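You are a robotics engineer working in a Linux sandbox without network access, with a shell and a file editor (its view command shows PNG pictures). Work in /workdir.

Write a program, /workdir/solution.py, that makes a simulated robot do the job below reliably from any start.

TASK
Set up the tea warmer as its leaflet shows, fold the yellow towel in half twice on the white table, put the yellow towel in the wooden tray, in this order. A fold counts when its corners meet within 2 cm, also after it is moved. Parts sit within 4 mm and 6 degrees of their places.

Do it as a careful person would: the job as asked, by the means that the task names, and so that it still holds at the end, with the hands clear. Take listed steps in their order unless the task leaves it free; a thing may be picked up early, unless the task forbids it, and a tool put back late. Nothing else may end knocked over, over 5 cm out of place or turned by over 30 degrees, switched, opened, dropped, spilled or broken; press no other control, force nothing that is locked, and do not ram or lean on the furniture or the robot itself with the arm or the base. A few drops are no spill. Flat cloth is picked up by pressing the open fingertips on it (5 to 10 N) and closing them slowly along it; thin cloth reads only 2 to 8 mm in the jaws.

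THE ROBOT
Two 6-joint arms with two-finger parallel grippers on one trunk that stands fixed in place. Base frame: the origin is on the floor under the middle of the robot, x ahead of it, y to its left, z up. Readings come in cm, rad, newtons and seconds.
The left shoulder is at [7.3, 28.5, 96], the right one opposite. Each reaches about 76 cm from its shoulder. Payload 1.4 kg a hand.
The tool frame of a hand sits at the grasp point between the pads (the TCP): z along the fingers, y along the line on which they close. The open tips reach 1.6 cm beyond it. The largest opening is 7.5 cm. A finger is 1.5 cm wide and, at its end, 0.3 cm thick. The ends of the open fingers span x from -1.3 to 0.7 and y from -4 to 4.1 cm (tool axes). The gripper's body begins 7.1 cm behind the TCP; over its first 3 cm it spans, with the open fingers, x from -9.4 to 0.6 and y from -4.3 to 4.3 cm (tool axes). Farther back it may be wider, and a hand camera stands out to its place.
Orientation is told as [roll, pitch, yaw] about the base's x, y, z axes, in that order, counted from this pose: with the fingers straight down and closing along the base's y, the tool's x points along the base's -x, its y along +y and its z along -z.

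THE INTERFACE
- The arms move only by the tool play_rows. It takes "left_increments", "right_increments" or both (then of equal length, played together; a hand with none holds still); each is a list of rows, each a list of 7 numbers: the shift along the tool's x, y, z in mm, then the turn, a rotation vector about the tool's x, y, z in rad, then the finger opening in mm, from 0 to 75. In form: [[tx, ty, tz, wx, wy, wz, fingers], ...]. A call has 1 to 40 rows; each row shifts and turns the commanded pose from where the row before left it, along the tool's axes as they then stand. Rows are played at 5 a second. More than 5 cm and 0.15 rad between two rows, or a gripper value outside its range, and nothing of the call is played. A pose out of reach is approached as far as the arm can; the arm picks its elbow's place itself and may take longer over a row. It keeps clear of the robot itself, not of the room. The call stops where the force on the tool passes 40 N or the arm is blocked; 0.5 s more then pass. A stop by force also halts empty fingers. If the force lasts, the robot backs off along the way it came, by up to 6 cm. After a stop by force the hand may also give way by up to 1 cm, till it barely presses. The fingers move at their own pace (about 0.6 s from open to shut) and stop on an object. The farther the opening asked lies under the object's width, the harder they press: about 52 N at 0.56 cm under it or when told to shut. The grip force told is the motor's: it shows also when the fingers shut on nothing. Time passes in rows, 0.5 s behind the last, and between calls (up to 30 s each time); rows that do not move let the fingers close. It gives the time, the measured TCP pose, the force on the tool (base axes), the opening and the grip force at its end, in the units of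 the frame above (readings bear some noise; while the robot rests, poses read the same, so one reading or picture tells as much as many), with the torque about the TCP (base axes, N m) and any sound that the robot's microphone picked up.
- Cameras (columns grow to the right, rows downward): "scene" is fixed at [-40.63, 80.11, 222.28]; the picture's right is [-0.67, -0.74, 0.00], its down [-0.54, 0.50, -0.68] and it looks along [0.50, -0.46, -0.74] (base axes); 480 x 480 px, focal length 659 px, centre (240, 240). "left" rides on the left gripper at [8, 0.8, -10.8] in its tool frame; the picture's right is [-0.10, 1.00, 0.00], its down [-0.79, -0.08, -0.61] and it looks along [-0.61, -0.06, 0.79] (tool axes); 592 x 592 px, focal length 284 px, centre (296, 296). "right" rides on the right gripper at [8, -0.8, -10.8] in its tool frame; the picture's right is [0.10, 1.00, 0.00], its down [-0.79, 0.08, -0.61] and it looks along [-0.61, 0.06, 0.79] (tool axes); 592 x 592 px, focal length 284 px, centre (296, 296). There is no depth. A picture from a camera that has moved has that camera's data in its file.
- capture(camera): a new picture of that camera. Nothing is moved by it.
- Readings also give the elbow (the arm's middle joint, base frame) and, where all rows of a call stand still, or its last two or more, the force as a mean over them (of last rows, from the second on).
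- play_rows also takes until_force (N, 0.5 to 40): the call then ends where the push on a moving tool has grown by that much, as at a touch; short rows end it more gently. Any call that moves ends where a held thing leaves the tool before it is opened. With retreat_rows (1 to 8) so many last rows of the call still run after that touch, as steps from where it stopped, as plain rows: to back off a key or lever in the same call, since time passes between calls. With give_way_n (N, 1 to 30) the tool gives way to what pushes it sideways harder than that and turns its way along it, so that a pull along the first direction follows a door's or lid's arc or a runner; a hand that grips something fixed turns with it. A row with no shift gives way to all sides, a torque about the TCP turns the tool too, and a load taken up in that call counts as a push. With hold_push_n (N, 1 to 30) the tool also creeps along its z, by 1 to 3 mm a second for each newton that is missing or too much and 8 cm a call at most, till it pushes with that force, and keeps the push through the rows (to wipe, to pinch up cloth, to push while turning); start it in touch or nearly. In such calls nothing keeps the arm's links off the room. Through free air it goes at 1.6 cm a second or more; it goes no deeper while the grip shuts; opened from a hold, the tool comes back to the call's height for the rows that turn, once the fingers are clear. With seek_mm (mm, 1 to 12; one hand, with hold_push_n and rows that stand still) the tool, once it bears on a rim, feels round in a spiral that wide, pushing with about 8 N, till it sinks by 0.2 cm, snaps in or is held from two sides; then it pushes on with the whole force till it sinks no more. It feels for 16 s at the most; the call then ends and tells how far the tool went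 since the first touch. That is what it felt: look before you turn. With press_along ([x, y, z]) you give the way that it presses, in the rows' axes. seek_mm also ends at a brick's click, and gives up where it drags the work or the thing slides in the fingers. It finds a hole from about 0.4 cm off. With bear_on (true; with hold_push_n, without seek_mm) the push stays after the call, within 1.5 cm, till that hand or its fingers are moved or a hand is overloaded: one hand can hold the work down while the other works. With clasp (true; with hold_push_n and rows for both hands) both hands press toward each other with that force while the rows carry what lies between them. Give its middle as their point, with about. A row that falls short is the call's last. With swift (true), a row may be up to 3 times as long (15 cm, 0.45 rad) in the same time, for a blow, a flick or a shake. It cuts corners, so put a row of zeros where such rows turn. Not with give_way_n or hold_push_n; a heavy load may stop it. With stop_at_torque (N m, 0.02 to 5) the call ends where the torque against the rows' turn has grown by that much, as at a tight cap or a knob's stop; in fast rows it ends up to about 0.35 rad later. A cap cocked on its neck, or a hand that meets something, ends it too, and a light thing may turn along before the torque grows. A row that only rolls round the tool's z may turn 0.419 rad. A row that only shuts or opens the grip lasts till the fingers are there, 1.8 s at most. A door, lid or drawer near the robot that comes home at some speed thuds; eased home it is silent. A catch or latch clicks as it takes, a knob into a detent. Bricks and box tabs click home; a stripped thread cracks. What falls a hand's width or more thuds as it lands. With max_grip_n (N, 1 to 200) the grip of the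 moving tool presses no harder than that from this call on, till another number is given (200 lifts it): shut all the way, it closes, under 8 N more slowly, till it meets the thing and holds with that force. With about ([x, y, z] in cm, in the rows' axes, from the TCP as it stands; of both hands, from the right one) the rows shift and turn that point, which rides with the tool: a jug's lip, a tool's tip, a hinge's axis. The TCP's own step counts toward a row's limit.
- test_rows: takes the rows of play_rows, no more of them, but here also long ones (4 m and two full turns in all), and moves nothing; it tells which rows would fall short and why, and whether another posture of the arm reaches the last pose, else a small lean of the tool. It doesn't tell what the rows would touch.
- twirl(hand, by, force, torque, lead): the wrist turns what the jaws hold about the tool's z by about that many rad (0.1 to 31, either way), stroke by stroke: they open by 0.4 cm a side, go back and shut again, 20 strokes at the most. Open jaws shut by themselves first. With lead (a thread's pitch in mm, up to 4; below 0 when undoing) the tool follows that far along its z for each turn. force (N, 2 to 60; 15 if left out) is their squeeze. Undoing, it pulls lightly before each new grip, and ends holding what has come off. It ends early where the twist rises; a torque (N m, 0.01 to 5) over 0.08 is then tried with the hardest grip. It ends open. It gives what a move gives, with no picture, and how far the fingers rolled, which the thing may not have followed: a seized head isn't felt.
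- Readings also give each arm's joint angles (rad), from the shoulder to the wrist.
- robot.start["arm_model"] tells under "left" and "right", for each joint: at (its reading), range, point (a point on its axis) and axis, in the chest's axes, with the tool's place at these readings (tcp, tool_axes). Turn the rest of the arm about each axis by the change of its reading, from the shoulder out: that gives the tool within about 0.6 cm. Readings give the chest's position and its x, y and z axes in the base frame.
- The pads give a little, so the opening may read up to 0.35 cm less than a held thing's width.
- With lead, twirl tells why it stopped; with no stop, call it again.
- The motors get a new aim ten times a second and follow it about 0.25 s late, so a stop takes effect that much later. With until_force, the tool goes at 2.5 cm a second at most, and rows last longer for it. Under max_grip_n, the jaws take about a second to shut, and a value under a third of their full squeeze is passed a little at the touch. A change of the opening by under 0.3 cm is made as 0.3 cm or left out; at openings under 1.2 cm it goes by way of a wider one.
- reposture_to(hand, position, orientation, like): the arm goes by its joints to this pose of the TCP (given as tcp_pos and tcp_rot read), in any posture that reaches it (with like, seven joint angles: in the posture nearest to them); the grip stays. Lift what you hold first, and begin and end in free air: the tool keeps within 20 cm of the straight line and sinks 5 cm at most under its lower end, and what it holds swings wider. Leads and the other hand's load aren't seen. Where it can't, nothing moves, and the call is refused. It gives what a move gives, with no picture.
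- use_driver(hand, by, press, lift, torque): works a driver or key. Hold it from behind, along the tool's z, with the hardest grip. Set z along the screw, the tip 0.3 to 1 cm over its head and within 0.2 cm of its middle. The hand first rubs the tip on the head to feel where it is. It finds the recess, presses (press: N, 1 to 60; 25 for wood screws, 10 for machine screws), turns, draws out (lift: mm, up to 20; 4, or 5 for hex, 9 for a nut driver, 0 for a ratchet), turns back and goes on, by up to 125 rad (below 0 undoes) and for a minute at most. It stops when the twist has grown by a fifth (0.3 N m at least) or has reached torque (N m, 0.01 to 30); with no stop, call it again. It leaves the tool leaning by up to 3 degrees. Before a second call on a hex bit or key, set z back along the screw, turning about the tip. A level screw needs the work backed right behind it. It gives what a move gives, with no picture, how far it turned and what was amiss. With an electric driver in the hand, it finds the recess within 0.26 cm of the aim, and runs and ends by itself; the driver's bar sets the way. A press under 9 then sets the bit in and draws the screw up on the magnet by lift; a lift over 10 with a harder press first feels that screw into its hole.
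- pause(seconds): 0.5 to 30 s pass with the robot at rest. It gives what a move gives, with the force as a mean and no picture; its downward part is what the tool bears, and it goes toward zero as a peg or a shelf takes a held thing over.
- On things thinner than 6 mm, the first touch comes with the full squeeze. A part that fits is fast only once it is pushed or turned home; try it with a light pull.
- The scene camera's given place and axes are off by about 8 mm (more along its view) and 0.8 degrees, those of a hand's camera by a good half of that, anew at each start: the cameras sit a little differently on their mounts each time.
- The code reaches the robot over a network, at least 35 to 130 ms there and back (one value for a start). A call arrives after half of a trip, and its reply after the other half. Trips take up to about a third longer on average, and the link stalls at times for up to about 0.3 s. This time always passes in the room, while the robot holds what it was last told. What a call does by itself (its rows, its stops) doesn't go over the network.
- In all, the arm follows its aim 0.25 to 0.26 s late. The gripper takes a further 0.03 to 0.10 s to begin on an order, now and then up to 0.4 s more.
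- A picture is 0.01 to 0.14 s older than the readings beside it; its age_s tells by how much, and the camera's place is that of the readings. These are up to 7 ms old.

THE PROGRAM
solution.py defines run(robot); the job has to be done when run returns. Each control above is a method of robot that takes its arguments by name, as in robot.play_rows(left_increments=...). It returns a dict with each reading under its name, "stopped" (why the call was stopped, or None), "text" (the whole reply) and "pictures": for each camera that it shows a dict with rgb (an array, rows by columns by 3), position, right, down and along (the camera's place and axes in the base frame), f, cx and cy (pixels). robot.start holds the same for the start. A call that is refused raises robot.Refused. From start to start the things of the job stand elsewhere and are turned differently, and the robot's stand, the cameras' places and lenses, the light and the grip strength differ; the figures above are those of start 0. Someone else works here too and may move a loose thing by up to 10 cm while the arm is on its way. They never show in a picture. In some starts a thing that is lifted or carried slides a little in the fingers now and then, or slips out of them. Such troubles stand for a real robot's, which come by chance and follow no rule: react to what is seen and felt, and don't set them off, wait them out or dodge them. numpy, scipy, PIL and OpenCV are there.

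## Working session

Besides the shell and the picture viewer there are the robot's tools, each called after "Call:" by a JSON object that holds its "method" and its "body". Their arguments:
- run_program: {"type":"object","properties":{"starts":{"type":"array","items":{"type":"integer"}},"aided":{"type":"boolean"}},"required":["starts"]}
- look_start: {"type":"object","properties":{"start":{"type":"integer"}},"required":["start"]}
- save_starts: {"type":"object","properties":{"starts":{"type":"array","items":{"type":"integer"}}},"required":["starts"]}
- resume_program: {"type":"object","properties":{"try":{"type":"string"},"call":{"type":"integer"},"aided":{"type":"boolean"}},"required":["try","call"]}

Start 0 reads:
clock: 0.0
left_tcp_pos: [27.37, -0.08, 96.85]
left_tcp_rot: [-0.004, -0.003, -0.002]
left_force: [-0.2, -0.1, 0.2]
left_wrist_torque: [0.01, -0.03, 0.0]
left_width: 7.51
left_finger_force: 0.1
left_joint angles: [0.864, 0.485, 0.0, 1.264, 1.388, 1.573, 0.862]
left_elbow: [15.3, 19.09, 119.29]
right_tcp_pos: [20.03, -52.07, 98.92]
right_tcp_rot: [-0.011, 0.0, 0.002]
right_force: [-0.1, 0.7, 0.6]
right_wrist_torque: [-0.01, 0.01, 0.05]
right_width: 7.51
right_finger_force: 0.1
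right_joint angles: [-0.871, 0.051, 0.0, 1.738, 1.346, 1.576, -0.873]
right_elbow: [8.1, -32.5, 122.4]
chest position: [0.01, 0.0, 96.0]
chest axes: [[1.0, 0.0, 0.0], [0.0, 1.0, 0.0], [0.0, 0.0, 1.0]]
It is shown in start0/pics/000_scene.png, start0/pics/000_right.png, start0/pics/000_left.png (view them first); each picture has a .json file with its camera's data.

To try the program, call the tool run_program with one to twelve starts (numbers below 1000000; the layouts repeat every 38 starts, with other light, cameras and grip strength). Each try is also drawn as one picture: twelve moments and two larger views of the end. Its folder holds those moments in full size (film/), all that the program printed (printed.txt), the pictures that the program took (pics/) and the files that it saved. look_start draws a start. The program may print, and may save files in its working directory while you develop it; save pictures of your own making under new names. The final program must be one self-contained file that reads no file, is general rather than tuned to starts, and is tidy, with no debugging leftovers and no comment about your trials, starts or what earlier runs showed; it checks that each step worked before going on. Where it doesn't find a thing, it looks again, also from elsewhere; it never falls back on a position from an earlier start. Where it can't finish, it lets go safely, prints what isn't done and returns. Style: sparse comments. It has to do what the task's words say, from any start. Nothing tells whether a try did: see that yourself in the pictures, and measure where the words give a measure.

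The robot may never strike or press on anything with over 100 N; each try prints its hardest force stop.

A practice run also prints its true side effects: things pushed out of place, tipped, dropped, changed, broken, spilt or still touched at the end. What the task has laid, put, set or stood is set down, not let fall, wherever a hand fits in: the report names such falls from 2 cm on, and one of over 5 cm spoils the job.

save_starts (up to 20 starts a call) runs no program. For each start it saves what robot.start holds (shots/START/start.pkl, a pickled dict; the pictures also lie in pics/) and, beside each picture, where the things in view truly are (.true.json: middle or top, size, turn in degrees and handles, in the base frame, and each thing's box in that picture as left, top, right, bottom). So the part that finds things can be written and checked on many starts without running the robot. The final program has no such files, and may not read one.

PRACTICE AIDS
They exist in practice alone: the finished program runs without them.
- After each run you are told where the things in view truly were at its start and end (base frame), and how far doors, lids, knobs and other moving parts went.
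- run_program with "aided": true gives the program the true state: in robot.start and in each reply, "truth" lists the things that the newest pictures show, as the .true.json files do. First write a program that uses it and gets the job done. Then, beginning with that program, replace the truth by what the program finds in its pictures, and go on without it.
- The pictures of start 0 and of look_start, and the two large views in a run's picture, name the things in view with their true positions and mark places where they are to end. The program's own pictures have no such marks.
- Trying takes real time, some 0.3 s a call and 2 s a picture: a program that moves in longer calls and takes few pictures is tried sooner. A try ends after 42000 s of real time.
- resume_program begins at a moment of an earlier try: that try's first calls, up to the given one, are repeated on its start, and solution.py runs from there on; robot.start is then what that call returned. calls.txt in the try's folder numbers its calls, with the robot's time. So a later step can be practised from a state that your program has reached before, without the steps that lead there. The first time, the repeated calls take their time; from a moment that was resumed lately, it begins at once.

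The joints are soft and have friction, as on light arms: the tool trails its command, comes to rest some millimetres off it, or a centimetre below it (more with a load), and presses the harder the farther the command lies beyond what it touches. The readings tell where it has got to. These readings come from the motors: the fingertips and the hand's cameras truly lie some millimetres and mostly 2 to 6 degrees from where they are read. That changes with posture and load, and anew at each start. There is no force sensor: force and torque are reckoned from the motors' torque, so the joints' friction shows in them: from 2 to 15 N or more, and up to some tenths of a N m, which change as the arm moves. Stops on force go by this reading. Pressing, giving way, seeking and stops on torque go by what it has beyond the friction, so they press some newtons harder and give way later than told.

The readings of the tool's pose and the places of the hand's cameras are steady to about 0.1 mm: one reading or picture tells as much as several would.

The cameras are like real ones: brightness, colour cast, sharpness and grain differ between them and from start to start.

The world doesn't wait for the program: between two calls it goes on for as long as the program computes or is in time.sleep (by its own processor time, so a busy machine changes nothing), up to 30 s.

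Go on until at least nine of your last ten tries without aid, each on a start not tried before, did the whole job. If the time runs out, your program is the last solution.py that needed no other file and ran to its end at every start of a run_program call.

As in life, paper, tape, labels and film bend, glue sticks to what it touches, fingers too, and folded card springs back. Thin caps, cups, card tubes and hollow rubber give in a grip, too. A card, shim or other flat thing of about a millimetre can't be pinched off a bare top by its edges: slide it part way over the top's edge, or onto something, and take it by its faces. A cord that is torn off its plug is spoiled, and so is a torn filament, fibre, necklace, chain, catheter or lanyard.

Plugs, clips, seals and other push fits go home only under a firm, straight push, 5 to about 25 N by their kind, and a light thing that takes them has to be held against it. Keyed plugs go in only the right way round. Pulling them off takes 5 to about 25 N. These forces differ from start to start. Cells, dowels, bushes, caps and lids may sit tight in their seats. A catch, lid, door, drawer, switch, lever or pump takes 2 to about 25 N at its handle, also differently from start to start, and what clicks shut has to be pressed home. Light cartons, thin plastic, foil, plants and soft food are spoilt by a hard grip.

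```bash
cd /workdir && ls -laR . | head -50 && cat start0/pics/*.json; nproc; free -g; python3 -V; python3 -c "import cv2, scipy, numpy; print(cv2.__version__, scipy.__version__, numpy.__version__)"
```

```text
.:
total 16
drwxr-xr-x  4 agent agent 4096 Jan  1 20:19 .
drwxr-xr-x 22 root  root  4096 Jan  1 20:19 ..
drwxr-xr-x  2 agent agent 4096 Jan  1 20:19 pics
drwxr-xr-x  3 agent agent 4096 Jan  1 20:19 start0

./pics:
total 8
drwxr-xr-x 2 agent agent 4096 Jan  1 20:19 .
drwxr-xr-x 4 agent agent 4096 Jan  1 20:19 ..

./start0:
total 12
drwxr-xr-x 3 agent agent 4096 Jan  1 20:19 .
drwxr-xr-x 4 agent agent 4096 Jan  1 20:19 ..
drwxr-xr-x 2 agent agent 4096 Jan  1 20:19 pics

./start0/pics:
total 1144
drwxr-xr-x 2 agent agent   4096 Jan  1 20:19 .
drwxr-xr-x 3 agent agent   4096 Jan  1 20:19 ..
-rw-r--r-- 1 agent agent    195 Jan  1  1970 000_left.json
-rw-r--r-- 1 agent agent 418727 Jan  1  1970 000_left.png
-rw-r--r-- 1 agent agent    196 Jan  1  1970 000_right.json
-rw-r--r-- 1 agent agent 398059 Jan  1  1970 000_right.png
-rw-r--r-- 1 agent agent    198 Jan  1  1970 000_scene.json
-rw-r--r-- 1 agent agent 324669 Jan  1  1970 000_scene.png
{"position": [19.27, 0.78, 107.53], "right": [0.1006, 0.9949, -0.003], "down": [0.785, -0.0775, 0.6145], "along": [0.6112, -0.0642, -0.7888], "f": 284.0, "cx": 296.0, "cy": 296.0, "age_s": 0.038}{"position": [11.99, -52.84, 109.71], "right": [-0.0982, 0.9952, -0.0103], "down": [0.7876, 0.084, 0.6105], "along": [0.6083, 0.0518, -0.792], "f": 284.0, "cx": 296.0, "cy": 296.0, "age_s": 0.029}{"position": [-40.63, 80.11, 222.28], "right": [-0.6743, -0.7384, 0.0], "down": [-0.5433, 0.4962, -0.6772], "along": [0.5001, -0.4567, -0.7358], "f": 659.4, "cx": 240.0, "cy": 240.0, "age_s": 0.027}2
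               total        used        free      shared  buff/cache   available
Mem:               3           0           3           0           0           3
Swap:              0           0           0
Python 3.13.15
4.12.0 1.16.1 2.3.5
```

View /workdir/start0/pics/000_scene.png

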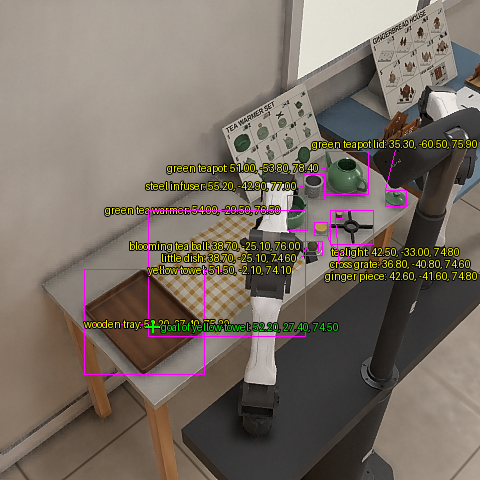

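View /workdir/start0/pics/000_right.png

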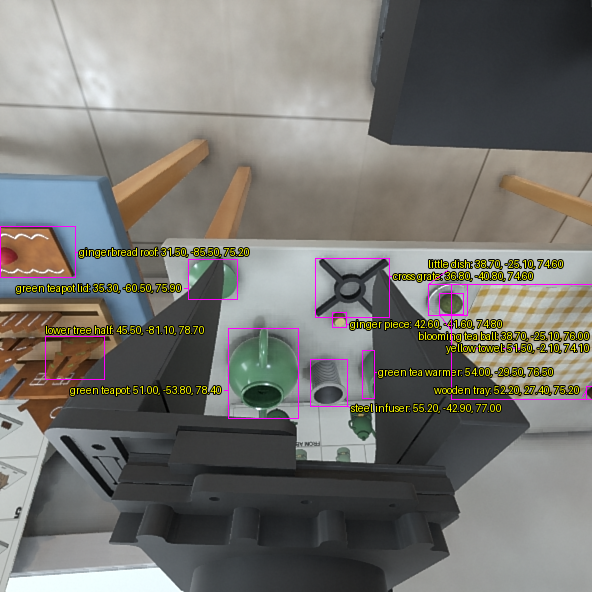

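View /workdir/start0/pics/000_left.png

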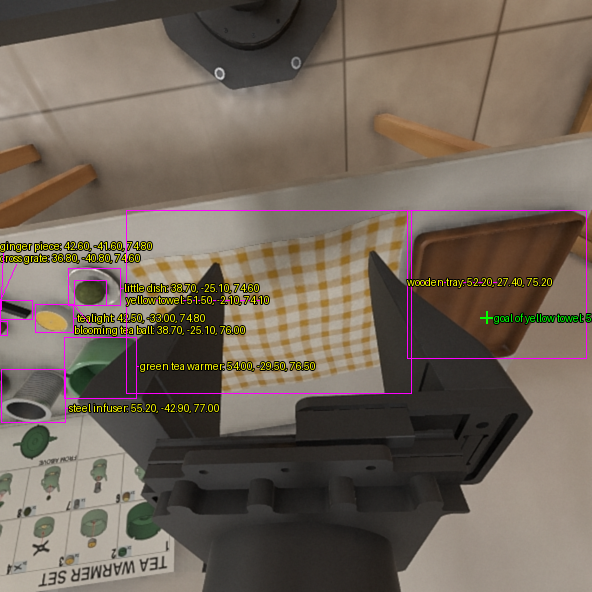

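Call:
{"method": "save_starts", "body": {"starts": [0,1,2,3,4,5,6,7,8,9,10,11,12,13,14,15,16,17,18,19]}}

```text
shots/0: start.pkl, pics/000_scene.true.json, pics/000_right.true.json, pics/000_left.true.json
shots/1: start.pkl, pics/000_scene.true.json, pics/000_right.true.json, pics/000_left.true.json
shots/2: start.pkl, pics/000_scene.true.json, pics/000_right.true.json, pics/000_left.true.json
shots/3: start.pkl, pics/000_scene.true.json, pics/000_right.true.json, pics/000_left.true.json
shots/4: start.pkl, pics/000_scene.true.json, pics/000_right.true.json, pics/000_left.true.json
shots/5: start.pkl, pics/000_scene.true.json, pics/000_right.true.json, pics/000_left.true.json
shots/6: start.pkl, pics/000_scene.true.json, pics/000_right.true.json, pics/000_left.true.json
shots/7: start.pkl, pics/000_scene.true.json, pics/000_right.true.json, pics/000_left.true.json
shots/8: start.pkl, pics/000_scene.true.json, pics/000_right.true.json, pics/000_left.true.json
shots/9: start.pkl, pics/000_scene.true.json, pics/000_right.true.json, pics/000_left.true.json
shots/10: start.pkl, pics/000_scene.true.json, pics/000_right.true.json, pics/000_left.true.json
shots/11: start.pkl, pics/000_scene.true.json, pics/000_right.true.json, pics/000_left.true.json
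shots/12: start.pkl, pics/000_scene.true.json, pics/000_right.true.json, pics/000_left.true.json
shots/13: start.pkl, pics/000_scene.true.json, pics/000_right.true.json, pics/000_left.true.json
shots/14: start.pkl, pics/000_scene.true.json, pics/000_right.true.json, pics/000_left.true.json
shots/15: start.pkl, pics/000_scene.true.json, pics/000_right.true.json, pics/000_left.true.json
shots/16: start.pkl, pics/000_scene.true.json, pics/000_right.true.json, pics/000_left.true.json
shots/17: start.pkl, pics/000_scene.true.json, pics/000_right.true.json, pics/000_left.true.json
shots/18: start.pkl, pics/000_scene.true.json, pics/000_right.true.json, pics/000_left.true.json
shots/19: start.pkl, pics/000_scene.true.json, pics/000_right.true.json, pics/000_left.true.json
```

Call:
{"method": "look_start", "body": {"start": 1}}

```text
clock: 0.0
left_tcp_pos: [26.97, 4.55, 100.84]
left_tcp_rot: [-0.003, -0.005, -0.002]
left_force: [-1.1, -0.4, 0.4]
left_wrist_torque: [-0.03, 0.0, 0.01]
left_width: 7.5
left_finger_force: 0.0
left_joint angles: [0.787, 0.344, 0.0, 1.307, 1.485, 1.571, 0.785]
left_elbow: [13.69, 22.3, 120.89]
right_tcp_pos: [30.71, -24.61, 103.2]
right_tcp_rot: [0.005, 0.009, 0.002]
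right_force: [-0.6, 1.1, -0.2]
right_wrist_torque: [0.0, 0.0, 0.0]
right_width: 7.5
right_finger_force: 0.1
right_joint angles: [0.18, 0.115, 0.0, 1.497, 1.536, 1.564, 0.178]
right_elbow: [10.9, -29.11, 122.19]
chest position: [0.01, 0.01, 96.0]
chest axes: [[1.0, 0.0, 0.0], [0.0, 1.0, 0.0], [0.0, 0.0, 1.0]]
pictures: runs/002_start1/pics/000_scene.png, runs/002_start1/pics/000_right.png, runs/002_start1/pics/000_left.png
```

```bash
cd /workdir && ls shots/0 shots/0/pics && cat shots/0/pics/000_scene.true.json && echo && cat shots/0/pics/000_right.true.json && python3 -c "
import pickle
d=pickle.load(open('shots/0/start.pkl','rb'))
for k,v in d.items():
    if k=='pictures':
        for c,p in v.items(): print(c,{a:(b if a!='rgb' else b.shape) for a,b in p.items()})
    else: print(k,repr(v))
"
```

```text
shots/0:
pics
start.pkl

shots/0/pics:
000_left.json
000_left.png
000_left.true.json
000_right.json
000_right.png
000_right.true.json
000_scene.json
000_scene.png
000_scene.true.json
{"time_s": 0.0, "things": [{"name": "green tea warmer", "centre": [54.0, -29.5, 76.5], "size": [12.4, 12.4, 5.0], "yaw": -45.0, "tilt": 0, "foot_top_z": [74.0, 79.0], "box": [287, 195, 307, 230]}, {"name": "tealight", "centre": [42.5, -33.0, 74.8], "size": [3.8, 3.8, 1.6], "yaw": -90.0, "tilt": 0, "foot_top_z": [74.0, 75.6], "box": [314, 222, 327, 235]}, {"name": "cross grate", "centre": [36.8, -40.8, 74.6], "size": [13.2, 13.2, 1.2], "yaw": -44.0, "tilt": 0, "foot_top_z": [74.0, 75.2], "box": [330, 210, 373, 244]}, {"name": "green teapot", "centre": [51.0, -53.8, 78.4], "size": [19.2, 11.2, 8.8], "yaw": 178.0, "tilt": 0, "foot_top_z": [74.0, 82.8], "box": [325, 151, 368, 194]}, {"name": "ginger piece", "centre": [42.6, -41.6, 74.8], "size": [2.2, 2.2, 1.6], "yaw": -91.0, "tilt": 0, "foot_top_z":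 [74.0, 75.6], "box": [335, 211, 343, 218]}, {"name": "steel infuser", "centre": [55.2, -42.9, 77.0], "size": [6.4, 6.4, 6.0], "yaw": -95.0, "tilt": 0, "foot_top_z": [74.0, 80.0], "box": [303, 174, 324, 199]}, {"name": "blooming tea ball", "centre": [38.7, -25.1, 76.0], "size": [3.2, 3.2, 3.2], "yaw": -98.0, "tilt": 0, "foot_top_z": [74.4, 77.6], "box": [307, 241, 318, 251]}, {"name": "green teapot lid", "centre": [35.3, -60.5, 75.9], "size": [6.6, 6.6, 3.8], "yaw": 89.0, "tilt": 0, "foot_top_z": [74.0, 77.8], "box": [385, 190, 406, 206]}, {"name": "yellow towel", "centre": [51.5, -2.1, 74.1], "corners": [[65.5, 16.4, 74.1], [35.4, 16.2, 74.2], [36.6, -20.0, 74.3], [66.7, -19.9, 74.1]], "top_z": 74.3, "own_corners": [[35.4, 16.2, 74.2], [36.6, -20.0, 74.3], [66.7, -19.9, 74.1], [65.5, 16.4, 74.1]], "lies_open": 1.0, "box": [148, 210, 305, 336]}, {"name": "white table", "top": [56.5, -13.0, 74.0], "size": [106.0, 50.0], "yaw": -90.0}, {"name": "towel tray", "top": [52.2, 27.4, 74.5], "size": [25.8, 19.8], "yaw": 0.0}, {"name": "little dish", "centre": [38.7, -25.1, 74.6], "size": [6.0, 5.7, 1.1], "yaw": -98.0, "tilt": 0, "foot_top_z": [74.0, 75.1], "box": [303, 241, 322, 255]}, {"name": "wooden tray", "centre": [52.2, 27.4, 75.2], "size": [27.0, 21.0, 2.5], "yaw": 0.0, "tilt": 0, "foot_top_z": [74.0, 76.5], "box": [84, 269, 204, 374]}, {"name": "gingerbread roof", "centre": [31.5, -85.5, 75.2], "size": [6.9, 12.6, 2.5], "yaw": 0.0, "tilt": 0, "foot_top_z": [74.0, 76.5]}, {"name": "lower tree half", "centre": [45.5, -81.1, 78.7], "size": [5.6, 0.7, 8.4], "yaw": -90.0, "tilt": 0, "foot_top_z": [74.5, 82.9]}]}
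{"time_s": 0.0, "things": [{"name": "green tea warmer", "centre": [54.0, -29.5, 76.5], "size": [12.4, 12.4, 5.0], "yaw": -45.0, "tilt": 0, "foot_top_z": [74.0, 79.0], "box": [362, 350, 374, 398]}, {"name": "tealight", "centre": [42.5, -33.0, 74.8], "size": [3.8, 3.8, 1.6], "yaw": -90.0, "tilt": 0, "foot_top_z": [74.0, 75.6]}, {"name": "cross grate", "centre": [36.8, -40.8, 74.6], "size": [13.2, 13.2, 1.2], "yaw": -44.0, "tilt": 0, "foot_top_z": [74.0, 75.2], "box": [315, 258, 389, 317]}, {"name": "green teapot", "centre": [51.0, -53.8, 78.4], "size": [19.2, 11.2, 8.8], "yaw": 178.0, "tilt": 0, "foot_top_z": [74.0, 82.8], "box": [228, 328, 298, 418]}, {"name": "ginger piece", "centre": [42.6, -41.6, 74.8], "size": [2.2, 2.2, 1.6], "yaw": -91.0, "tilt": 0, "foot_top_z": [74.0, 75.6], "box": [332, 312, 346, 327]}, {"name": "steel infuser", "centre": [55.2, -42.9, 77.0], "size": [6.4, 6.4, 6.0], "yaw": -95.0, "tilt": 0, "foot_top_z": [74.0, 80.0], "box": [310, 359, 347, 406]}, {"name": "blooming tea ball", "centre": [38.7, -25.1, 76.0], "size": [3.2, 3.2, 3.2], "yaw": -98.0, "tilt": 0, "foot_top_z": [74.4, 77.6], "box": [439, 293, 463, 314]}, {"name": "green teapot lid", "centre": [35.3, -60.5, 75.9], "size": [6.6, 6.6, 3.8], "yaw": 89.0, "tilt": 0, "foot_top_z": [74.0, 77.8], "box": [188, 259, 237, 299]}, {"name": "yellow towel", "centre": [51.5, -2.1, 74.1], "corners": [[65.5, 16.4, 74.1], [35.4, 16.2, 74.2], [36.6, -20.0, 74.3], [66.7, -19.9, 74.1]], "top_z": 74.3, "own_corners": [[35.4, 16.2, 74.2], [36.6, -20.0, 74.3], [66.7, -19.9, 74.1], [65.5, 16.4, 74.1]], "lies_open": 1.0, "box": [451, 284, 592, 399]}, {"name": "white table", "top": [56.5, -13.0, 74.0], "size": [106.0, 50.0], "yaw": -90.0}, {"name": "towel tray", "top": [52.2, 27.4, 74.5], "size": [25.8, 19.8], "yaw":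 0.0}, {"name": "little dish", "centre": [38.7, -25.1, 74.6], "size": [6.0, 5.7, 1.1], "yaw": -98.0, "tilt": 0, "foot_top_z": [74.0, 75.1], "box": [428, 284, 467, 315]}, {"name": "wooden tray", "centre": [52.2, 27.4, 75.2], "size": [27.0, 21.0, 2.5], "yaw": 0.0, "tilt": 0, "foot_top_z": [74.0, 76.5], "box": [586, 386, 592, 399]}, {"name": "gingerbread roof", "centre": [31.5, -85.5, 75.2], "size": [6.9, 12.6, 2.5], "yaw": 0.0, "tilt": 0, "foot_top_z": [74.0, 76.5], "box": [0, 226, 75, 277]}, {"name": "lower tree half", "centre": [45.5, -81.1, 78.7], "size": [5.6, 0.7, 8.4], "yaw": -90.0, "tilt": 0, "foot_top_z": [74.5, 82.9], "box": [45, 336, 104, 379]}]}stopped None
text 'clock: 0.0\nleft_tcp_pos: [27.37, -0.08, 96.85]\nleft_tcp_rot: [-0.004, -0.003, -0.002]\nleft_force: [-0.2, -0.1, 0.2]\nleft_wrist_torque: [0.01, -0.03, 0.0]\nleft_width: 7.51\nleft_finger_force: 0.1\nleft_joint angles: [0.864, 0.485, 0.0, 1.264, 1.388, 1.573, 0.862]\nleft_elbow: [15.3, 19.09, 119.29]\nright_tcp_pos: [20.03, -52.07, 98.92]\nright_tcp_rot: [-0.011, 0.0, 0.002]\nright_force: [-0.1, 0.7, 0.6]\nright_wrist_torque: [-0.01, 0.01, 0.05]\nright_width: 7.51\nright_finger_force: 0.1\nright_joint angles: [-0.871, 0.051, 0.0, 1.738, 1.346, 1.576, -0.873]\nright_elbow: [8.1, -32.5, 122.4]\nchest position: [0.01, 0.0, 96.0]\nchest axes: [[1.0, 0.0, 0.0], [0.0, 1.0, 0.0], [0.0, 0.0, 1.0]]'
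clock 0.0
left_tcp_pos [27.37, -0.08, 96.85]
left_tcp_rot [-0.004, -0.003, -0.002]
left_force [-0.2, -0.1, 0.2]
left_wrist_torque [0.01, -0.03, 0.0]
left_width 7.51
left_finger_force 0.1
left_joint angles [0.864, 0.485, 0.0, 1.264, 1.388, 1.573, 0.862]
left_elbow [15.3, 19.09, 119.29]
right_tcp_pos [20.03, -52.07, 98.92]
right_tcp_rot [-0.011, 0.0, 0.002]
right_force [-0.1, 0.7, 0.6]
right_wrist_torque [-0.01, 0.01, 0.05]
right_width 7.51
right_finger_force 0.1
right_joint angles [-0.871, 0.051, 0.0, 1.738, 1.346, 1.576, -0.873]
right_elbow [8.1, -32.5, 122.4]
chest position [0.01, 0.0, 96.0]
chest axes [[1.0, 0.0, 0.0], [0.0, 1.0, 0.0], [0.0, 0.0, 1.0]]
scene {'position': array([-40.63,  80.11, 222.28]), 'right': array([-0.6743, -0.7384,  0.    ]), 'down': array([-0.5433,  0.4962, -0.6772]), 'along': array([ 0.5001, -0.4567, -0.7358]), 'f': 659.4, 'cx': 240.0, 'cy': 240.0, 'age_s': 0.027, 'rgb': (480, 480, 3)}
right {'position': array([ 11.99, -52.84, 109.71]), 'right': array([-0.0982,  0.9952, -0.0103]), 'down': array([0.7876, 0.084 , 0.6105]), 'along': array([ 0.6083,  0.0518, -0.792 ]), 'f': 284.0, 'cx': 296.0, 'cy': 296.0, 'age_s': 0.029, 'rgb': (592, 592, 3)}
left {'position': array([ 19.27,   0.78, 107.53]), 'right': array([ 0.1006,  0.9949, -0.003 ]), 'down': array([ 0.785 , -0.0775,  0.6145]), 'along': array([ 0.6112, -0.0642, -0.7888]), 'f': 284.0, 'cx': 296.0, 'cy': 296.0, 'age_s': 0.038, 'rgb': (592, 592, 3)}
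arm_model {'left': {'at': [0.86341, 0.48573, 0.0, 1.26309, 1.38789, 1.57219, 0.86184], 'range': [[-2.58309, 3.01942], [-1.53589, 2.05949], [0.0, 0.0], [0.03491, 3.05433], [-1.53589, 1.53589], [0.03491, 3.10669], [-2.05949, 2.05949]], 'point': [[6.0, 30.0, -4.09], [7.3, 28.48, 0.0], [7.3, 28.48, 0.0], [15.31, 19.11, 23.35], [31.67, -0.03, 24.91], [34.26, -3.05, 17.53], [31.71, -0.06, 13.98]], 'axis': [[0.0, 0.0, -1.0], [0.7601, 0.6498, 0.0], [0.0, 0.0, 0.0], [0.7601, 0.6498, 0.0], [0.7601, 0.6498, 0.0], [0.6498, -0.7601, 0.0048], [-0.0042, 0.0028, 1.0]], 'slides': [False, False, False, False, False, False, False], 'tcp': [27.36, -0.09, 0.86], 'tool_axes': [[-1.0, 0.0016, -0.0042], [0.0016, 1.0, -0.0027], [0.0042, -0.0028, -1.0]]}, 'right': {'at': [-0.87109, 0.05009, 0.0, 1.738, 1.34547, 1.57673, -0.87354], 'range': [[-2.58309, 3.01942], [-1.53589, 2.05949], [0.0, 0.0], [0.03491, 3.05433], [-1.53589, 1.53589], [0.03491, 3.10669], [-2.05949, 2.05949]], 'point': [[6.0, -30.0, -4.09], [7.29, -31.53, 0.0], [7.29, -31.53, 0.0], [8.14, -32.54, 26.37], [24.38, -51.83, 26.95], [26.96, -54.9, 19.58], [24.42, -51.91, 16.02]], 'axis': [[0.0, 0.0, 1.0], [0.7651, 0.644, 0.0], [0.0, 0.0, 0.0], [0.7651, 0.644, 0.0], [0.7651, 0.644, 0.0], [-0.6439, 0.765, -0.0082], [0.0007, -0.01, -1.0]], 'slides': [False, False, False, False, False, False, False], 'tcp': [20.03, -52.06, 2.91], 'tool_axes': [[-1.0, -0.0023, -0.0007], [-0.0023, 0.9999, -0.01], [0.0007, -0.01, -1.0]]}}
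```

Call:
{"method": "save_starts", "body": {"starts": [20,21,22,23,24,25,26,27,28,29,30,31,32,33,34,35,36,37]}}

```text
shots/20: start.pkl, pics/000_scene.true.json, pics/000_right.true.json, pics/000_left.true.json
shots/21: start.pkl, pics/000_scene.true.json, pics/000_right.true.json, pics/000_left.true.json
shots/22: start.pkl, pics/000_scene.true.json, pics/000_right.true.json, pics/000_left.true.json
shots/23: start.pkl, pics/000_scene.true.json, pics/000_right.true.json, pics/000_left.true.json
shots/24: start.pkl, pics/000_scene.true.json, pics/000_right.true.json, pics/000_left.true.json
shots/25: start.pkl, pics/000_scene.true.json, pics/000_right.true.json, pics/000_left.true.json
shots/26: start.pkl, pics/000_scene.true.json, pics/000_right.true.json, pics/000_left.true.json
shots/27: start.pkl, pics/000_scene.true.json, pics/000_right.true.json, pics/000_left.true.json
shots/28: start.pkl, pics/000_scene.true.json, pics/000_right.true.json, pics/000_left.true.json
shots/29: start.pkl, pics/000_scene.true.json, pics/000_right.true.json, pics/000_left.true.json
shots/30: start.pkl, pics/000_scene.true.json, pics/000_right.true.json, pics/000_left.true.json
shots/31: start.pkl, pics/000_scene.true.json, pics/000_right.true.json, pics/000_left.true.json
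shots/32: start.pkl, pics/000_scene.true.json, pics/000_right.true.json, pics/000_left.true.json
shots/33: start.pkl, pics/000_scene.true.json, pics/000_right.true.json, pics/000_left.true.json
shots/34: start.pkl, pics/000_scene.true.json, pics/000_right.true.json, pics/000_left.true.json
shots/35: start.pkl, pics/000_scene.true.json, pics/000_right.true.json, pics/000_left.true.json
shots/36: start.pkl, pics/000_scene.true.json, pics/000_right.true.json, pics/000_left.true.json
shots/37: start.pkl, pics/000_scene.true.json, pics/000_right.true.json, pics/000_left.true.json
```

```bash
cd /workdir && mkdir -p tools view && cat > tools/mont.py <<'E'
import sys, numpy as np, cv2
from PIL import Image
def mont(files,out,cols=4,size=None,labels=None):
    ims=[]
    for i,f in enumerate(files):
        im=np.array(Image.open(f).convert('RGB')) if isinstance(f,str) else f.copy()
        if size: im=cv2.resize(im,(size,size*im.shape[0]//im.shape[1]),interpolation=cv2.INTER_AREA if size<im.shape[1] else cv2.INTER_CUBIC)
        im=np.ascontiguousarray(im)
        lab=labels[i] if labels else (f.split('/')[-1][:-4] if isinstance(f,str) else str(i))
        cv2.putText(im,str(lab),(4,16),cv2.FONT_HERSHEY_SIMPLEX,0.55,(255,0,0),2)
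        ims.append(im)
    h=max(i.shape[0] for i in ims); w=max(i.shape[1] for i in ims)
    rows=(len(ims)+cols-1)//cols
    M=np.zeros((rows*h,cols*w,3),np.uint8)
    for k,im in enumerate(ims):
        M[(k//cols)*h:(k//cols)*h+im.shape[0],(k%cols)*w:(k%cols)*w+im.shape[1]]=im
    Image.fromarray(M).save(out)
if __name__=='__main__':
    mont(sys.argv[4:],sys.argv[1],int(sys.argv[2]),int(sys.argv[3]) or None)
E
python3 - <<'E'
import sys; sys.path.insert(0,'/workdir/tools')
from mont import mont
import pickle
for k in range(4):
    r=list(range(k*12,min(38,k*12+12)))
    mont([pickle.load(open(f'/workdir/shots/{s}/start.pkl','rb'))['pictures']['scene']['rgb'] for s in r],f'/workdir/view/scenes{k}.png',4,480,labels=r)
import json
for s in range(38):
    th={}
    for c in ['scene','left','right']:
        for t in json.load(open(f'/workdir/shots/{s}/pics/000_{c}.true.json'))['things']: th[t['name']]=t
    print('==',s)
    print('  ', '; '.join(f"{n} {t.get('centre',t.get('top'))} {t.get('yaw','')}" for n,t in th.items() if 'gingerbread' not in n and 'tree' not in n and n!='towel tray'))
E
```

```text
== 0
   green tea warmer [54.0, -29.5, 76.5] -45.0; tealight [42.5, -33.0, 74.8] -90.0; cross grate [36.8, -40.8, 74.6] -44.0; green teapot [51.0, -53.8, 78.4] 178.0; ginger piece [42.6, -41.6, 74.8] -91.0; steel infuser [55.2, -42.9, 77.0] -95.0; blooming tea ball [38.7, -25.1, 76.0] -98.0; green teapot lid [35.3, -60.5, 75.9] 89.0; yellow towel [51.5, -2.1, 74.1] ; white table [56.5, -13.0, 74.0] -90.0; little dish [38.7, -25.1, 74.6] -98.0; wooden tray [52.2, 27.4, 75.2] 0.0
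== 1
   green tea warmer [49.0, -24.5, 76.5] -45.0; tealight [37.5, -28.0, 74.8] -90.0; cross grate [33.6, -41.2, 74.6] -54.0; green teapot [48.4, -49.0, 78.4] -174.0; ginger piece [37.0, -22.2, 74.8] -85.0; steel infuser [52.2, -36.5, 77.0] -101.0; blooming tea ball [30.6, -19.1, 76.0] -87.0; green teapot lid [31.6, -55.9, 75.9] -101.0; yellow towel [46.5, 2.9, 74.1] ; white table [51.5, -8.0, 74.0] -90.0; little dish [30.6, -19.1, 74.6] -87.0; wooden tray [45.1, 33.1, 75.2] 3.0
== 2
   green tea warmer [54.0, -24.5, 76.5] -45.0; tealight [42.3, -26.7, 74.8] -85.0; cross grate [37.0, -39.5, 74.6] -41.0; green teapot [51.7, -51.4, 78.4] -172.0; ginger piece [34.2, -28.8, 74.8] -87.0; steel infuser [51.6, -36.6, 77.0] -94.0; blooming tea ball [39.9, -19.5, 76.0] -99.0; green teapot lid [35.8, -56.7, 75.9] -76.0; yellow towel [51.5, 2.9, 74.1] ; white table [56.5, -8.0, 74.0] -90.0; little dish [39.9, -19.5, 74.6] -99.0; wooden tray [52.9, 33.0, 75.2] -1.0
== 3
   green tea warmer [54.0, -14.5, 76.5] -45.0; tealight [42.5, -18.0, 74.8] -90.0; cross grate [37.4, -28.3, 74.6] -44.0; green teapot [51.9, -40.8, 78.4] -180.0; ginger piece [34.5, -17.2, 74.8] -96.0; steel infuser [58.7, -29.3, 77.0] -81.0; blooming tea ball [37.7, -10.7, 76.0] -82.0; green teapot lid [36.0, -44.1, 75.9] -56.0; yellow towel [51.5, 12.9, 74.1] ; white table [56.5, 2.0, 74.0] -90.0; little dish [37.7, -10.7, 74.6] -82.0
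== 4
   green tea warmer [54.0, -14.5, 76.5] -45.0; tealight [41.6, -17.5, 74.8] -96.0; cross grate [37.8, -30.6, 74.6] -51.0; green teapot [53.9, -37.0, 78.4] 180.0; ginger piece [36.6, -18.6, 74.8] -87.0; steel infuser [56.0, -26.6, 77.0] -89.0; blooming tea ball [38.9, -8.6, 76.0] -93.0; green teapot lid [37.6, -45.8, 75.9] -163.0; yellow towel [51.5, 12.9, 74.1] ; white table [56.5, 2.0, 74.0] -90.0; little dish [38.9, -8.6, 74.6] -93.0; teapot leaflet [73.9, -28.0, 85.4] -90.0; wooden tray [54.6, 43.7, 75.2] -1.0
== 5
   green tea warmer [49.0, -24.5, 76.5] -45.0; tealight [36.1, -27.8, 74.8] -87.0; cross grate [33.9, -38.7, 74.6] -53.0; green teapot [48.0, -50.8, 78.4] 167.0; ginger piece [29.0, -27.9, 74.8] -104.0; steel infuser [48.0, -35.5, 77.0] -90.0; blooming tea ball [34.0, -21.0, 76.0] -88.0; green teapot lid [31.1, -57.7, 75.9] 100.0; yellow towel [46.5, 2.9, 74.1] ; white table [51.5, -8.0, 74.0] -90.0; little dish [34.0, -21.0, 74.6] -88.0
== 6
   green tea warmer [49.0, -29.5, 76.5] -45.0; tealight [36.2, -63.8, 74.8] 31.0; cross grate [34.0, -43.0, 74.6] -45.0; green teapot [48.0, -51.3, 78.4] -180.0; ginger piece [30.5, -33.8, 74.8] -55.0; steel infuser [48.0, -40.5, 77.0] -90.0; blooming tea ball [32.3, -24.4, 76.0] -113.0; green teapot lid [32.8, -55.5, 75.9] -96.0; yellow towel [46.5, -2.1, 74.1] ; white table [51.5, -13.0, 74.0] -90.0; little dish [32.3, -24.4, 74.6] -113.0; teapot leaflet [68.9, -43.0, 85.4] -90.0; wooden tray [41.7, 28.1, 75.2] 3.0
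== 7
   green tea warmer [54.0, -29.5, 76.5] -45.0; tealight [40.4, -34.7, 74.8] -84.0; cross grate [37.4, -41.7, 74.6] -49.0; green teapot [53.9, -52.0, 78.4] 180.0; ginger piece [41.1, -42.0, 74.8] -104.0; steel infuser [53.3, -40.9, 77.0] -92.0; blooming tea ball [36.7, -24.9, 76.0] -88.0; green teapot lid [52.3, -63.1, 75.9] 96.0; yellow towel [51.5, -2.1, 74.1] ; little dish [36.7, -24.9, 74.6] -88.0; wooden tray [46.8, 27.5, 75.2] 0.0
== 8
   green tea warmer [59.0, -29.5, 76.5] -45.0; tealight [46.9, -35.2, 74.8] -94.0; cross grate [44.0, -43.0, 74.6] -45.0; green teapot [59.1, -52.1, 78.4] -179.0; ginger piece [39.8, -36.9, 74.8] -99.0; steel infuser [58.0, -40.5, 77.0] -90.0; blooming tea ball [40.7, -27.6, 76.0] -101.0; green teapot lid [41.6, -58.0, 75.9] -88.0; yellow towel [56.5, -2.1, 74.1] ; white table [61.5, -13.0, 74.0] -90.0; little dish [40.7, -27.6, 74.6] -101.0; wooden tray [57.9, 28.1, 75.2] 2.0
== 9
   green tea warmer [49.0, -29.5, 76.5] -45.0; tealight [36.0, -32.2, 74.8] -97.0; cross grate [34.1, -46.3, 74.6] -30.0; green teapot [46.8, -52.1, 78.4] -175.0; ginger piece [30.3, -34.1, 74.8] -99.0; steel infuser [48.4, -40.7, 77.0] -88.0; blooming tea ball [33.8, -24.3, 76.0] -101.0; green teapot lid [34.3, -64.6, 75.9] -113.0; yellow towel [46.5, -2.1, 74.1] ; white table [51.5, -13.0, 74.0] -90.0; little dish [33.8, -24.3, 74.6] -101.0; wooden tray [47.6, 27.6, 75.2] 0.0; teapot leaflet [68.9, -43.0, 85.4] -90.0
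== 10
   green tea warmer [54.0, -34.5, 76.5] -45.0; tealight [52.3, -66.4, 74.8] -24.0; cross grate [37.8, -47.4, 74.6] -47.0; green teapot [53.9, -57.0, 78.4] 180.0; ginger piece [35.3, -41.1, 74.8] -75.0; steel infuser [53.0, -45.5, 77.0] -90.0; blooming tea ball [39.6, -29.0, 76.0] -98.0; green teapot lid [35.9, -65.1, 75.9] 93.0; yellow towel [51.5, -7.1, 74.1] ; white table [56.5, -18.0, 74.0] -90.0; wooden tray [49.3, 23.6, 75.2] -1.0; little dish [39.6, -29.0, 74.6] -98.0
== 11
   green tea warmer [44.0, -19.5, 76.5] -45.0; tealight [37.9, -31.7, 74.8] -74.0; cross grate [27.9, -30.7, 74.6] -36.0; green teapot [43.2, -45.3, 78.4] -175.0; ginger piece [24.6, -0.9, 74.8] 162.0; steel infuser [49.0, -32.6, 77.0] -64.0; blooming tea ball [26.6, -15.7, 76.0] -91.0; green teapot lid [26.5, -48.2, 75.9] -22.0; yellow towel [41.5, 7.9, 74.1] ; white table [46.5, -3.0, 74.0] -90.0; little dish [26.6, -15.7, 74.6] -91.0; wooden tray [41.5, 38.5, 75.2] 0.0
== 12
   green tea warmer [44.0, -24.5, 76.5] -45.0; tealight [32.3, -27.3, 74.8] -89.0; cross grate [28.0, -36.6, 74.6] -45.0; green teapot [41.5, -46.5, 78.4] 179.0; ginger piece [23.8, -34.6, 74.8] -93.0; steel infuser [43.0, -35.5, 77.0] -90.0; blooming tea ball [27.8, -19.6, 76.0] -93.0; green teapot lid [25.7, -55.0, 75.9] -112.0; yellow towel [41.5, 2.9, 74.1] ; white table [46.5, -8.0, 74.0] -90.0; little dish [27.8, -19.6, 74.6] -93.0; teapot leaflet [63.9, -38.0, 85.4] -90.0; wooden tray [44.8, 32.6, 75.2] 0.0
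== 13
   green tea warmer [54.0, -19.5, 76.5] -45.0; tealight [40.2, -24.3, 74.8] -95.0; cross grate [38.3, -31.8, 74.6] -50.0; green teapot [53.0, -46.6, 78.4] -178.0; ginger piece [35.0, -22.1, 74.8] -93.0; steel infuser [55.3, -31.0, 77.0] -90.0; blooming tea ball [38.6, -15.0, 76.0] -94.0; green teapot lid [35.9, -48.6, 75.9] -42.0; yellow towel [51.5, 7.9, 74.1] ; white table [56.5, -3.0, 74.0] -90.0; little dish [38.6, -15.0, 74.6] -94.0; wooden tray [50.3, 37.4, 75.2] 0.0
== 14
   green tea warmer [59.0, -34.5, 76.5] -45.0; tealight [46.3, -37.3, 74.8] -87.0; cross grate [43.6, -50.5, 74.6] -55.0; green teapot [58.9, -57.0, 78.4] 180.0; ginger piece [39.8, -37.5, 74.8] -94.0; steel infuser [61.5, -45.6, 77.0] -91.0; blooming tea ball [43.3, -29.8, 76.0] -103.0; green teapot lid [43.6, -65.8, 75.9] -176.0; yellow towel [56.5, -7.1, 74.1] ; white table [61.5, -18.0, 74.0] -90.0; little dish [43.3, -29.8, 74.6] -103.0; wooden tray [56.5, 23.5, 75.2] 0.0
== 15
   green tea warmer [49.0, -19.5, 76.5] -45.0; tealight [35.9, -26.2, 74.8] -98.0; cross grate [33.7, -31.7, 74.6] -54.0; green teapot [48.0, -44.7, 78.4] 178.0; ginger piece [55.6, -35.0, 74.8] -117.0; steel infuser [48.7, -31.8, 77.0] -93.0; blooming tea ball [31.9, -14.3, 76.0] -79.0; green teapot lid [31.0, -49.7, 75.9] -86.0; yellow towel [46.5, 7.9, 74.1] ; white table [51.5, -3.0, 74.0] -90.0; little dish [31.9, -14.3, 74.6] -79.0; wooden tray [45.9, 38.3, 75.2] -2.0
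== 16
   green tea warmer [54.0, -34.5, 76.5] -45.0; tealight [41.3, -39.7, 74.8] -83.0; cross grate [38.4, -45.5, 74.6] -51.0; green teapot [53.9, -57.0, 78.4] 180.0; ginger piece [35.5, -36.8, 74.8] -75.0; steel infuser [54.9, -46.5, 77.0] -86.0; blooming tea ball [38.0, -30.0, 76.0] -89.0; green teapot lid [38.1, -63.3, 75.9] 47.0; yellow towel [51.5, -7.1, 74.1] ; white table [56.5, -18.0, 74.0] -90.0; wooden tray [46.8, 23.9, 75.2] 0.0; little dish [38.0, -30.0, 74.6] -89.0
== 17
   green tea warmer [49.0, -24.5, 76.5] -45.0; tealight [36.2, -28.6, 74.8] -100.0; cross grate [31.8, -36.2, 74.6] -49.0; green teapot [48.9, -47.0, 78.4] 180.0; ginger piece [40.6, -36.6, 74.8] -94.0; steel infuser [48.0, -35.9, 77.0] -90.0; blooming tea ball [34.3, -20.2, 76.0] -91.0; green teapot lid [34.2, -53.6, 75.9] -82.0; yellow towel [46.5, 2.9, 74.1] ; white table [51.5, -8.0, 74.0] -90.0; little dish [34.3, -20.2, 74.6] -91.0; wooden tray [49.0, 33.2, 75.2] 2.0; teapot leaflet [68.9, -38.0, 85.4] -90.0
== 18
   green tea warmer [54.0, -29.5, 76.5] -45.0; tealight [38.1, -34.3, 74.8] -101.0; cross grate [38.2, -42.5, 74.6] -43.0; green teapot [53.9, -52.0, 78.4] 180.0; ginger piece [39.4, -62.1, 74.8] -1.0; steel infuser [52.6, -41.0, 77.0] -89.0; blooming tea ball [37.0, -25.7, 76.0] -99.0; green teapot lid [48.6, -63.3, 75.9] 177.0; yellow towel [51.5, -2.1, 74.1] ; white table [56.5, -13.0, 74.0] -90.0; little dish [37.0, -25.7, 74.6] -99.0; wooden tray [53.9, 28.2, 75.2] 1.0
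== 19
   green tea warmer [49.0, -24.5, 76.5] -45.0; tealight [48.2, -57.1, 74.8] 160.0; cross grate [32.6, -38.3, 74.6] -41.0; green teapot [48.9, -47.0, 78.4] 180.0; ginger piece [35.4, -28.5, 74.8] -111.0; steel infuser [48.2, -36.3, 77.0] -94.0; blooming tea ball [30.7, -19.0, 76.0] -80.0; green teapot lid [33.0, -53.8, 75.9] -116.0; yellow towel [46.5, 2.9, 74.1] ; white table [51.5, -8.0, 74.0] -90.0; little dish [30.7, -19.0, 74.6] -80.0; teapot leaflet [68.9, -38.0, 85.4] -90.0; wooden tray [45.4, 33.3, 75.2] 2.0
== 20
   green tea warmer [49.0, -24.5, 76.5] -45.0; tealight [35.3, -28.1, 74.8] -85.0; cross grate [33.1, -36.5, 74.6] -46.0; green teapot [48.5, -47.7, 78.4] 175.0; ginger piece [28.9, -22.1, 74.8] -73.0; steel infuser [48.0, -35.5, 77.0] -90.0; blooming tea ball [35.6, -18.7, 76.0] -88.0; green teapot lid [31.8, -56.0, 75.9] -143.0; yellow towel [46.5, 2.9, 74.1] ; white table [51.5, -8.0, 74.0] -90.0; little dish [35.6, -18.7, 74.6] -88.0; wooden tray [45.2, 33.5, 75.2] 1.0; teapot leaflet [68.9, -38.0, 85.4] -90.0
== 21
   green tea warmer [44.0, -34.5, 76.5] -45.0; tealight [30.9, -38.8, 74.8] -85.0; cross grate [28.5, -45.0, 74.6] -45.0; green teapot [43.1, -58.6, 78.4] 177.0; ginger piece [23.2, -43.4, 74.8] -89.0; steel infuser [43.0, -45.5, 77.0] -90.0; blooming tea ball [26.4, -30.9, 76.0] -97.0; green teapot lid [22.2, -63.9, 75.9] -162.0; yellow towel [41.5, -7.1, 74.1] ; white table [46.5, -18.0, 74.0] -90.0; little dish [26.4, -30.9, 74.6] -97.0; teapot leaflet [63.9, -48.0, 85.4] -90.0; wooden tray [40.1, 22.3, 75.2] -1.0
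== 22
   green tea warmer [54.0, -19.5, 76.5] -45.0; tealight [41.2, -23.5, 74.8] -73.0; cross grate [39.0, -33.0, 74.6] -45.0; green teapot [51.4, -41.4, 78.4] -178.0; ginger piece [34.4, -24.6, 74.8] -89.0; steel infuser [53.0, -30.5, 77.0] -90.0; blooming tea ball [36.2, -15.0, 76.0] -100.0; green teapot lid [35.4, -53.2, 75.9] -179.0; yellow towel [51.5, 7.9, 74.1] ; white table [56.5, -3.0, 74.0] -90.0; little dish [36.2, -15.0, 74.6] -100.0; teapot leaflet [73.9, -33.0, 85.4] -89.0
== 23
   green tea warmer [49.0, -34.5, 76.5] -45.0; tealight [37.5, -38.0, 74.8] -90.0; cross grate [33.1, -49.4, 74.6] -54.0; green teapot [48.3, -56.3, 78.4] -178.0; ginger piece [31.1, -37.3, 74.8] -91.0; steel infuser [48.0, -45.5, 77.0] -90.0; blooming tea ball [33.0, -30.5, 76.0] -111.0; green teapot lid [36.1, -68.9, 75.9] 130.0; yellow towel [46.5, -7.1, 74.1] ; white table [51.5, -18.0, 74.0] -90.0; little dish [33.0, -30.5, 74.6] -111.0; wooden tray [46.5, 23.5, 75.2] 0.0
== 24
   green tea warmer [54.0, -24.5, 76.5] -45.0; tealight [40.3, -31.9, 74.8] -88.0; cross grate [38.0, -37.1, 74.6] -47.0; green teapot [52.9, -51.2, 78.4] -175.0; ginger piece [46.3, -40.3, 74.8] -57.0; steel infuser [58.0, -35.8, 77.0] -92.0; blooming tea ball [38.8, -18.8, 76.0] -90.0; green teapot lid [36.1, -55.4, 75.9] 52.0; yellow towel [51.5, 2.9, 74.1] ; little dish [38.8, -18.8, 74.6] -90.0; wooden tray [53.1, 32.9, 75.2] -2.0; teapot leaflet [73.9, -38.0, 85.4] -90.0
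== 25
   green tea warmer [49.0, -19.5, 76.5] -45.0; tealight [32.9, -24.7, 74.8] -106.0; cross grate [32.4, -32.1, 74.6] -38.0; green teapot [48.9, -42.0, 78.4] 180.0; ginger piece [44.6, -53.3, 74.8] -104.0; steel infuser [50.6, -31.0, 77.0] -87.0; blooming tea ball [30.7, -16.9, 76.0] -85.0; green teapot lid [27.8, -50.5, 75.9] -32.0; yellow towel [46.5, 7.9, 74.1] ; white table [51.5, -3.0, 74.0] -90.0; little dish [30.7, -16.9, 74.6] -85.0; teapot leaflet [68.9, -33.0, 85.4] -90.0
== 26
   green tea warmer [56.6, -32.8, 76.5] -90.0; tealight [44.8, -34.7, 74.8] 80.0; cross grate [37.5, -50.4, 74.6] -46.0; green teapot [53.9, -57.0, 78.4] 180.0; ginger piece [43.0, -27.4, 74.8] 122.0; steel infuser [58.2, -44.5, 77.0] -84.0; blooming tea ball [36.4, -35.4, 76.0] -115.0; green teapot lid [37.9, -66.0, 75.9] -155.0; yellow towel [51.5, -7.1, 74.1] ; white table [56.5, -18.0, 74.0] -90.0; little dish [36.4, -35.4, 74.6] -115.0; wooden tray [54.1, 23.6, 75.2] 0.0
== 27
   green tea warmer [49.0, -19.5, 76.5] -45.0; tealight [36.9, -22.6, 74.8] -83.0; cross grate [32.0, -32.7, 74.6] -44.0; green teapot [48.9, -42.0, 78.4] 180.0; ginger piece [37.0, -16.4, 74.8] -102.0; steel infuser [48.5, -31.3, 77.0] -97.0; blooming tea ball [30.8, -15.3, 76.0] -84.0; green teapot lid [32.8, -49.8, 75.9] 138.0; yellow towel [46.5, 7.9, 74.1] ; white table [51.5, -3.0, 74.0] -90.0; little dish [30.8, -15.3, 74.6] -84.0; wooden tray [43.4, 37.8, 75.2] 0.0
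== 28
   green tea warmer [52.1, -23.1, 76.5] -2.0; tealight [39.2, -28.3, 74.8] -104.0; cross grate [33.0, -36.8, 74.6] -38.0; green teapot [48.8, -46.8, 78.4] -179.0; ginger piece [40.3, -22.8, 74.8] -74.0; steel infuser [48.6, -35.1, 77.0] -87.0; blooming tea ball [32.7, -19.6, 76.0] -103.0; green teapot lid [33.0, -54.1, 75.9] -5.0; yellow towel [46.5, 2.9, 74.1] ; white table [51.5, -8.0, 74.0] -90.0; little dish [32.7, -19.6, 74.6] -103.0; wooden tray [46.7, 33.0, 75.2] 2.0
== 29
   green tea warmer [54.0, -29.5, 76.5] -45.0; tealight [42.4, -33.3, 74.8] -89.0; cross grate [37.3, -46.4, 74.6] -50.0; green teapot [53.1, -51.0, 78.4] -179.0; ginger piece [35.5, -33.1, 74.8] -79.0; steel infuser [53.0, -40.5, 77.0] -90.0; blooming tea ball [39.5, -25.6, 76.0] -80.0; green teapot lid [44.0, -62.5, 75.9] 76.0; yellow towel [51.5, -2.1, 74.1] ; little dish [39.5, -25.6, 74.6] -80.0; wooden tray [50.3, 27.9, 75.2] 3.0; teapot leaflet [73.6, -41.6, 85.4] -89.0
== 30
   green tea warmer [49.0, -19.5, 76.5] -45.0; tealight [33.4, -22.6, 74.8] -79.0; cross grate [32.4, -33.0, 74.6] -41.0; green teapot [47.8, -41.3, 78.4] 179.0; ginger piece [28.1, -53.4, 74.8] -91.0; steel infuser [48.0, -30.5, 77.0] -90.0; blooming tea ball [31.5, -15.1, 76.0] -93.0; green teapot lid [36.4, -52.5, 75.9] -166.0; yellow towel [46.5, 7.9, 74.1] ; white table [51.5, -3.0, 74.0] -90.0; little dish [31.5, -15.1, 74.6] -93.0; teapot leaflet [68.9, -33.0, 85.4] -90.0
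== 31
   green tea warmer [44.0, -19.5, 76.5] -45.0; tealight [32.2, -24.1, 74.8] -85.0; cross grate [28.5, -32.4, 74.6] -34.0; green teapot [44.0, -42.6, 78.4] 178.0; ginger piece [37.1, -52.1, 74.8] -20.0; steel infuser [43.2, -31.3, 77.0] -97.0; blooming tea ball [25.0, -18.0, 76.0] -91.0; green teapot lid [25.0, -51.4, 75.9] -178.0; yellow towel [41.5, 7.9, 74.1] ; white table [46.5, -3.0, 74.0] -90.0; little dish [25.0, -18.0, 74.6] -91.0; teapot leaflet [63.9, -33.0, 85.4] -90.0; wooden tray [41.5, 38.5, 75.2] 0.0
== 32
   green tea warmer [59.0, -29.5, 76.5] -45.0; tealight [46.8, -34.4, 74.8] -60.0; cross grate [44.0, -43.0, 74.6] -45.0; green teapot [57.7, -51.6, 78.4] -180.0; ginger piece [38.2, -16.1, 74.8] 153.0; steel infuser [58.0, -40.5, 77.0] -90.0; blooming tea ball [42.1, -25.3, 76.0] -87.0; green teapot lid [41.2, -58.3, 75.9] -90.0; yellow towel [56.5, -2.1, 74.1] ; white table [61.5, -13.0, 74.0] -90.0; little dish [42.1, -25.3, 74.6] -87.0; wooden tray [54.9, 27.6, 75.2] 2.0
== 33
   green tea warmer [44.0, -19.5, 76.5] -45.0; tealight [31.3, -23.0, 74.8] -83.0; cross grate [27.5, -31.6, 74.6] -39.0; green teapot [43.9, -43.6, 78.4] -179.0; ginger piece [28.3, -28.0, 74.8] -85.0; steel infuser [47.1, -32.3, 77.0] -87.0; blooming tea ball [27.4, -15.0, 76.0] -101.0; green teapot lid [28.3, -50.4, 75.9] -84.0; yellow towel [41.5, 7.9, 74.1] ; white table [46.5, -3.0, 74.0] -90.0; little dish [27.4, -15.0, 74.6] -101.0
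== 34
   green tea warmer [59.0, -14.5, 76.5] -45.0; tealight [46.7, -18.7, 74.8] -90.0; cross grate [43.4, -26.0, 74.6] -40.0; green teapot [58.9, -37.0, 78.4] 180.0; ginger piece [47.7, -27.3, 74.8] -78.0; steel infuser [58.0, -25.5, 77.0] -90.0; blooming tea ball [45.4, -9.0, 76.0] -86.0; green teapot lid [42.7, -44.3, 75.9] 121.0; yellow towel [56.5, 12.9, 74.1] ; white table [61.5, 2.0, 74.0] -90.0; little dish [45.4, -9.0, 74.6] -86.0
== 35
   green tea warmer [54.0, -24.5, 76.5] -45.0; tealight [41.3, -26.9, 74.8] -91.0; cross grate [38.3, -36.2, 74.6] -37.0; green teapot [53.9, -47.0, 78.4] 180.0; ginger piece [35.2, -51.6, 74.8] -122.0; steel infuser [55.6, -36.3, 77.0] -86.0; blooming tea ball [37.4, -18.9, 76.0] -83.0; green teapot lid [50.5, -58.1, 75.9] 168.0; yellow towel [51.5, 2.9, 74.1] ; white table [56.5, -8.0, 74.0] -90.0; little dish [37.4, -18.9, 74.6] -83.0
== 36
   green tea warmer [49.0, -24.5, 76.5] -45.0; tealight [36.9, -28.2, 74.8] -84.0; cross grate [32.0, -41.7, 74.6] -48.0; green teapot [51.9, -51.5, 78.4] 82.0; ginger piece [31.6, -27.0, 74.8] -76.0; steel infuser [48.5, -35.6, 77.0] -89.0; blooming tea ball [33.2, -20.1, 76.0] -82.0; green teapot lid [32.7, -57.7, 75.9] -88.0; yellow towel [46.5, 2.9, 74.1] ; white table [51.5, -8.0, 74.0] -90.0; little dish [33.2, -20.1, 74.6] -82.0; wooden tray [44.3, 32.8, 75.2] 2.0; teapot leaflet [68.9, -38.0, 85.4] -90.0
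== 37
   green tea warmer [49.0, -24.5, 76.5] -45.0; tealight [36.5, -27.2, 74.8] -87.0; cross grate [33.4, -37.1, 74.6] -43.0; green teapot [47.8, -51.9, 78.4] 175.0; ginger piece [40.4, -39.7, 74.8] -78.0; steel infuser [49.0, -37.2, 77.0] -119.0; blooming tea ball [35.0, -19.3, 76.0] -110.0; green teapot lid [31.8, -54.4, 75.9] 176.0; yellow towel [46.5, 2.9, 74.1] ; white table [51.5, -8.0, 74.0] -90.0; little dish [35.0, -19.3, 74.6] -110.0; wooden tray [47.6, 33.2, 75.2] 0.0
```

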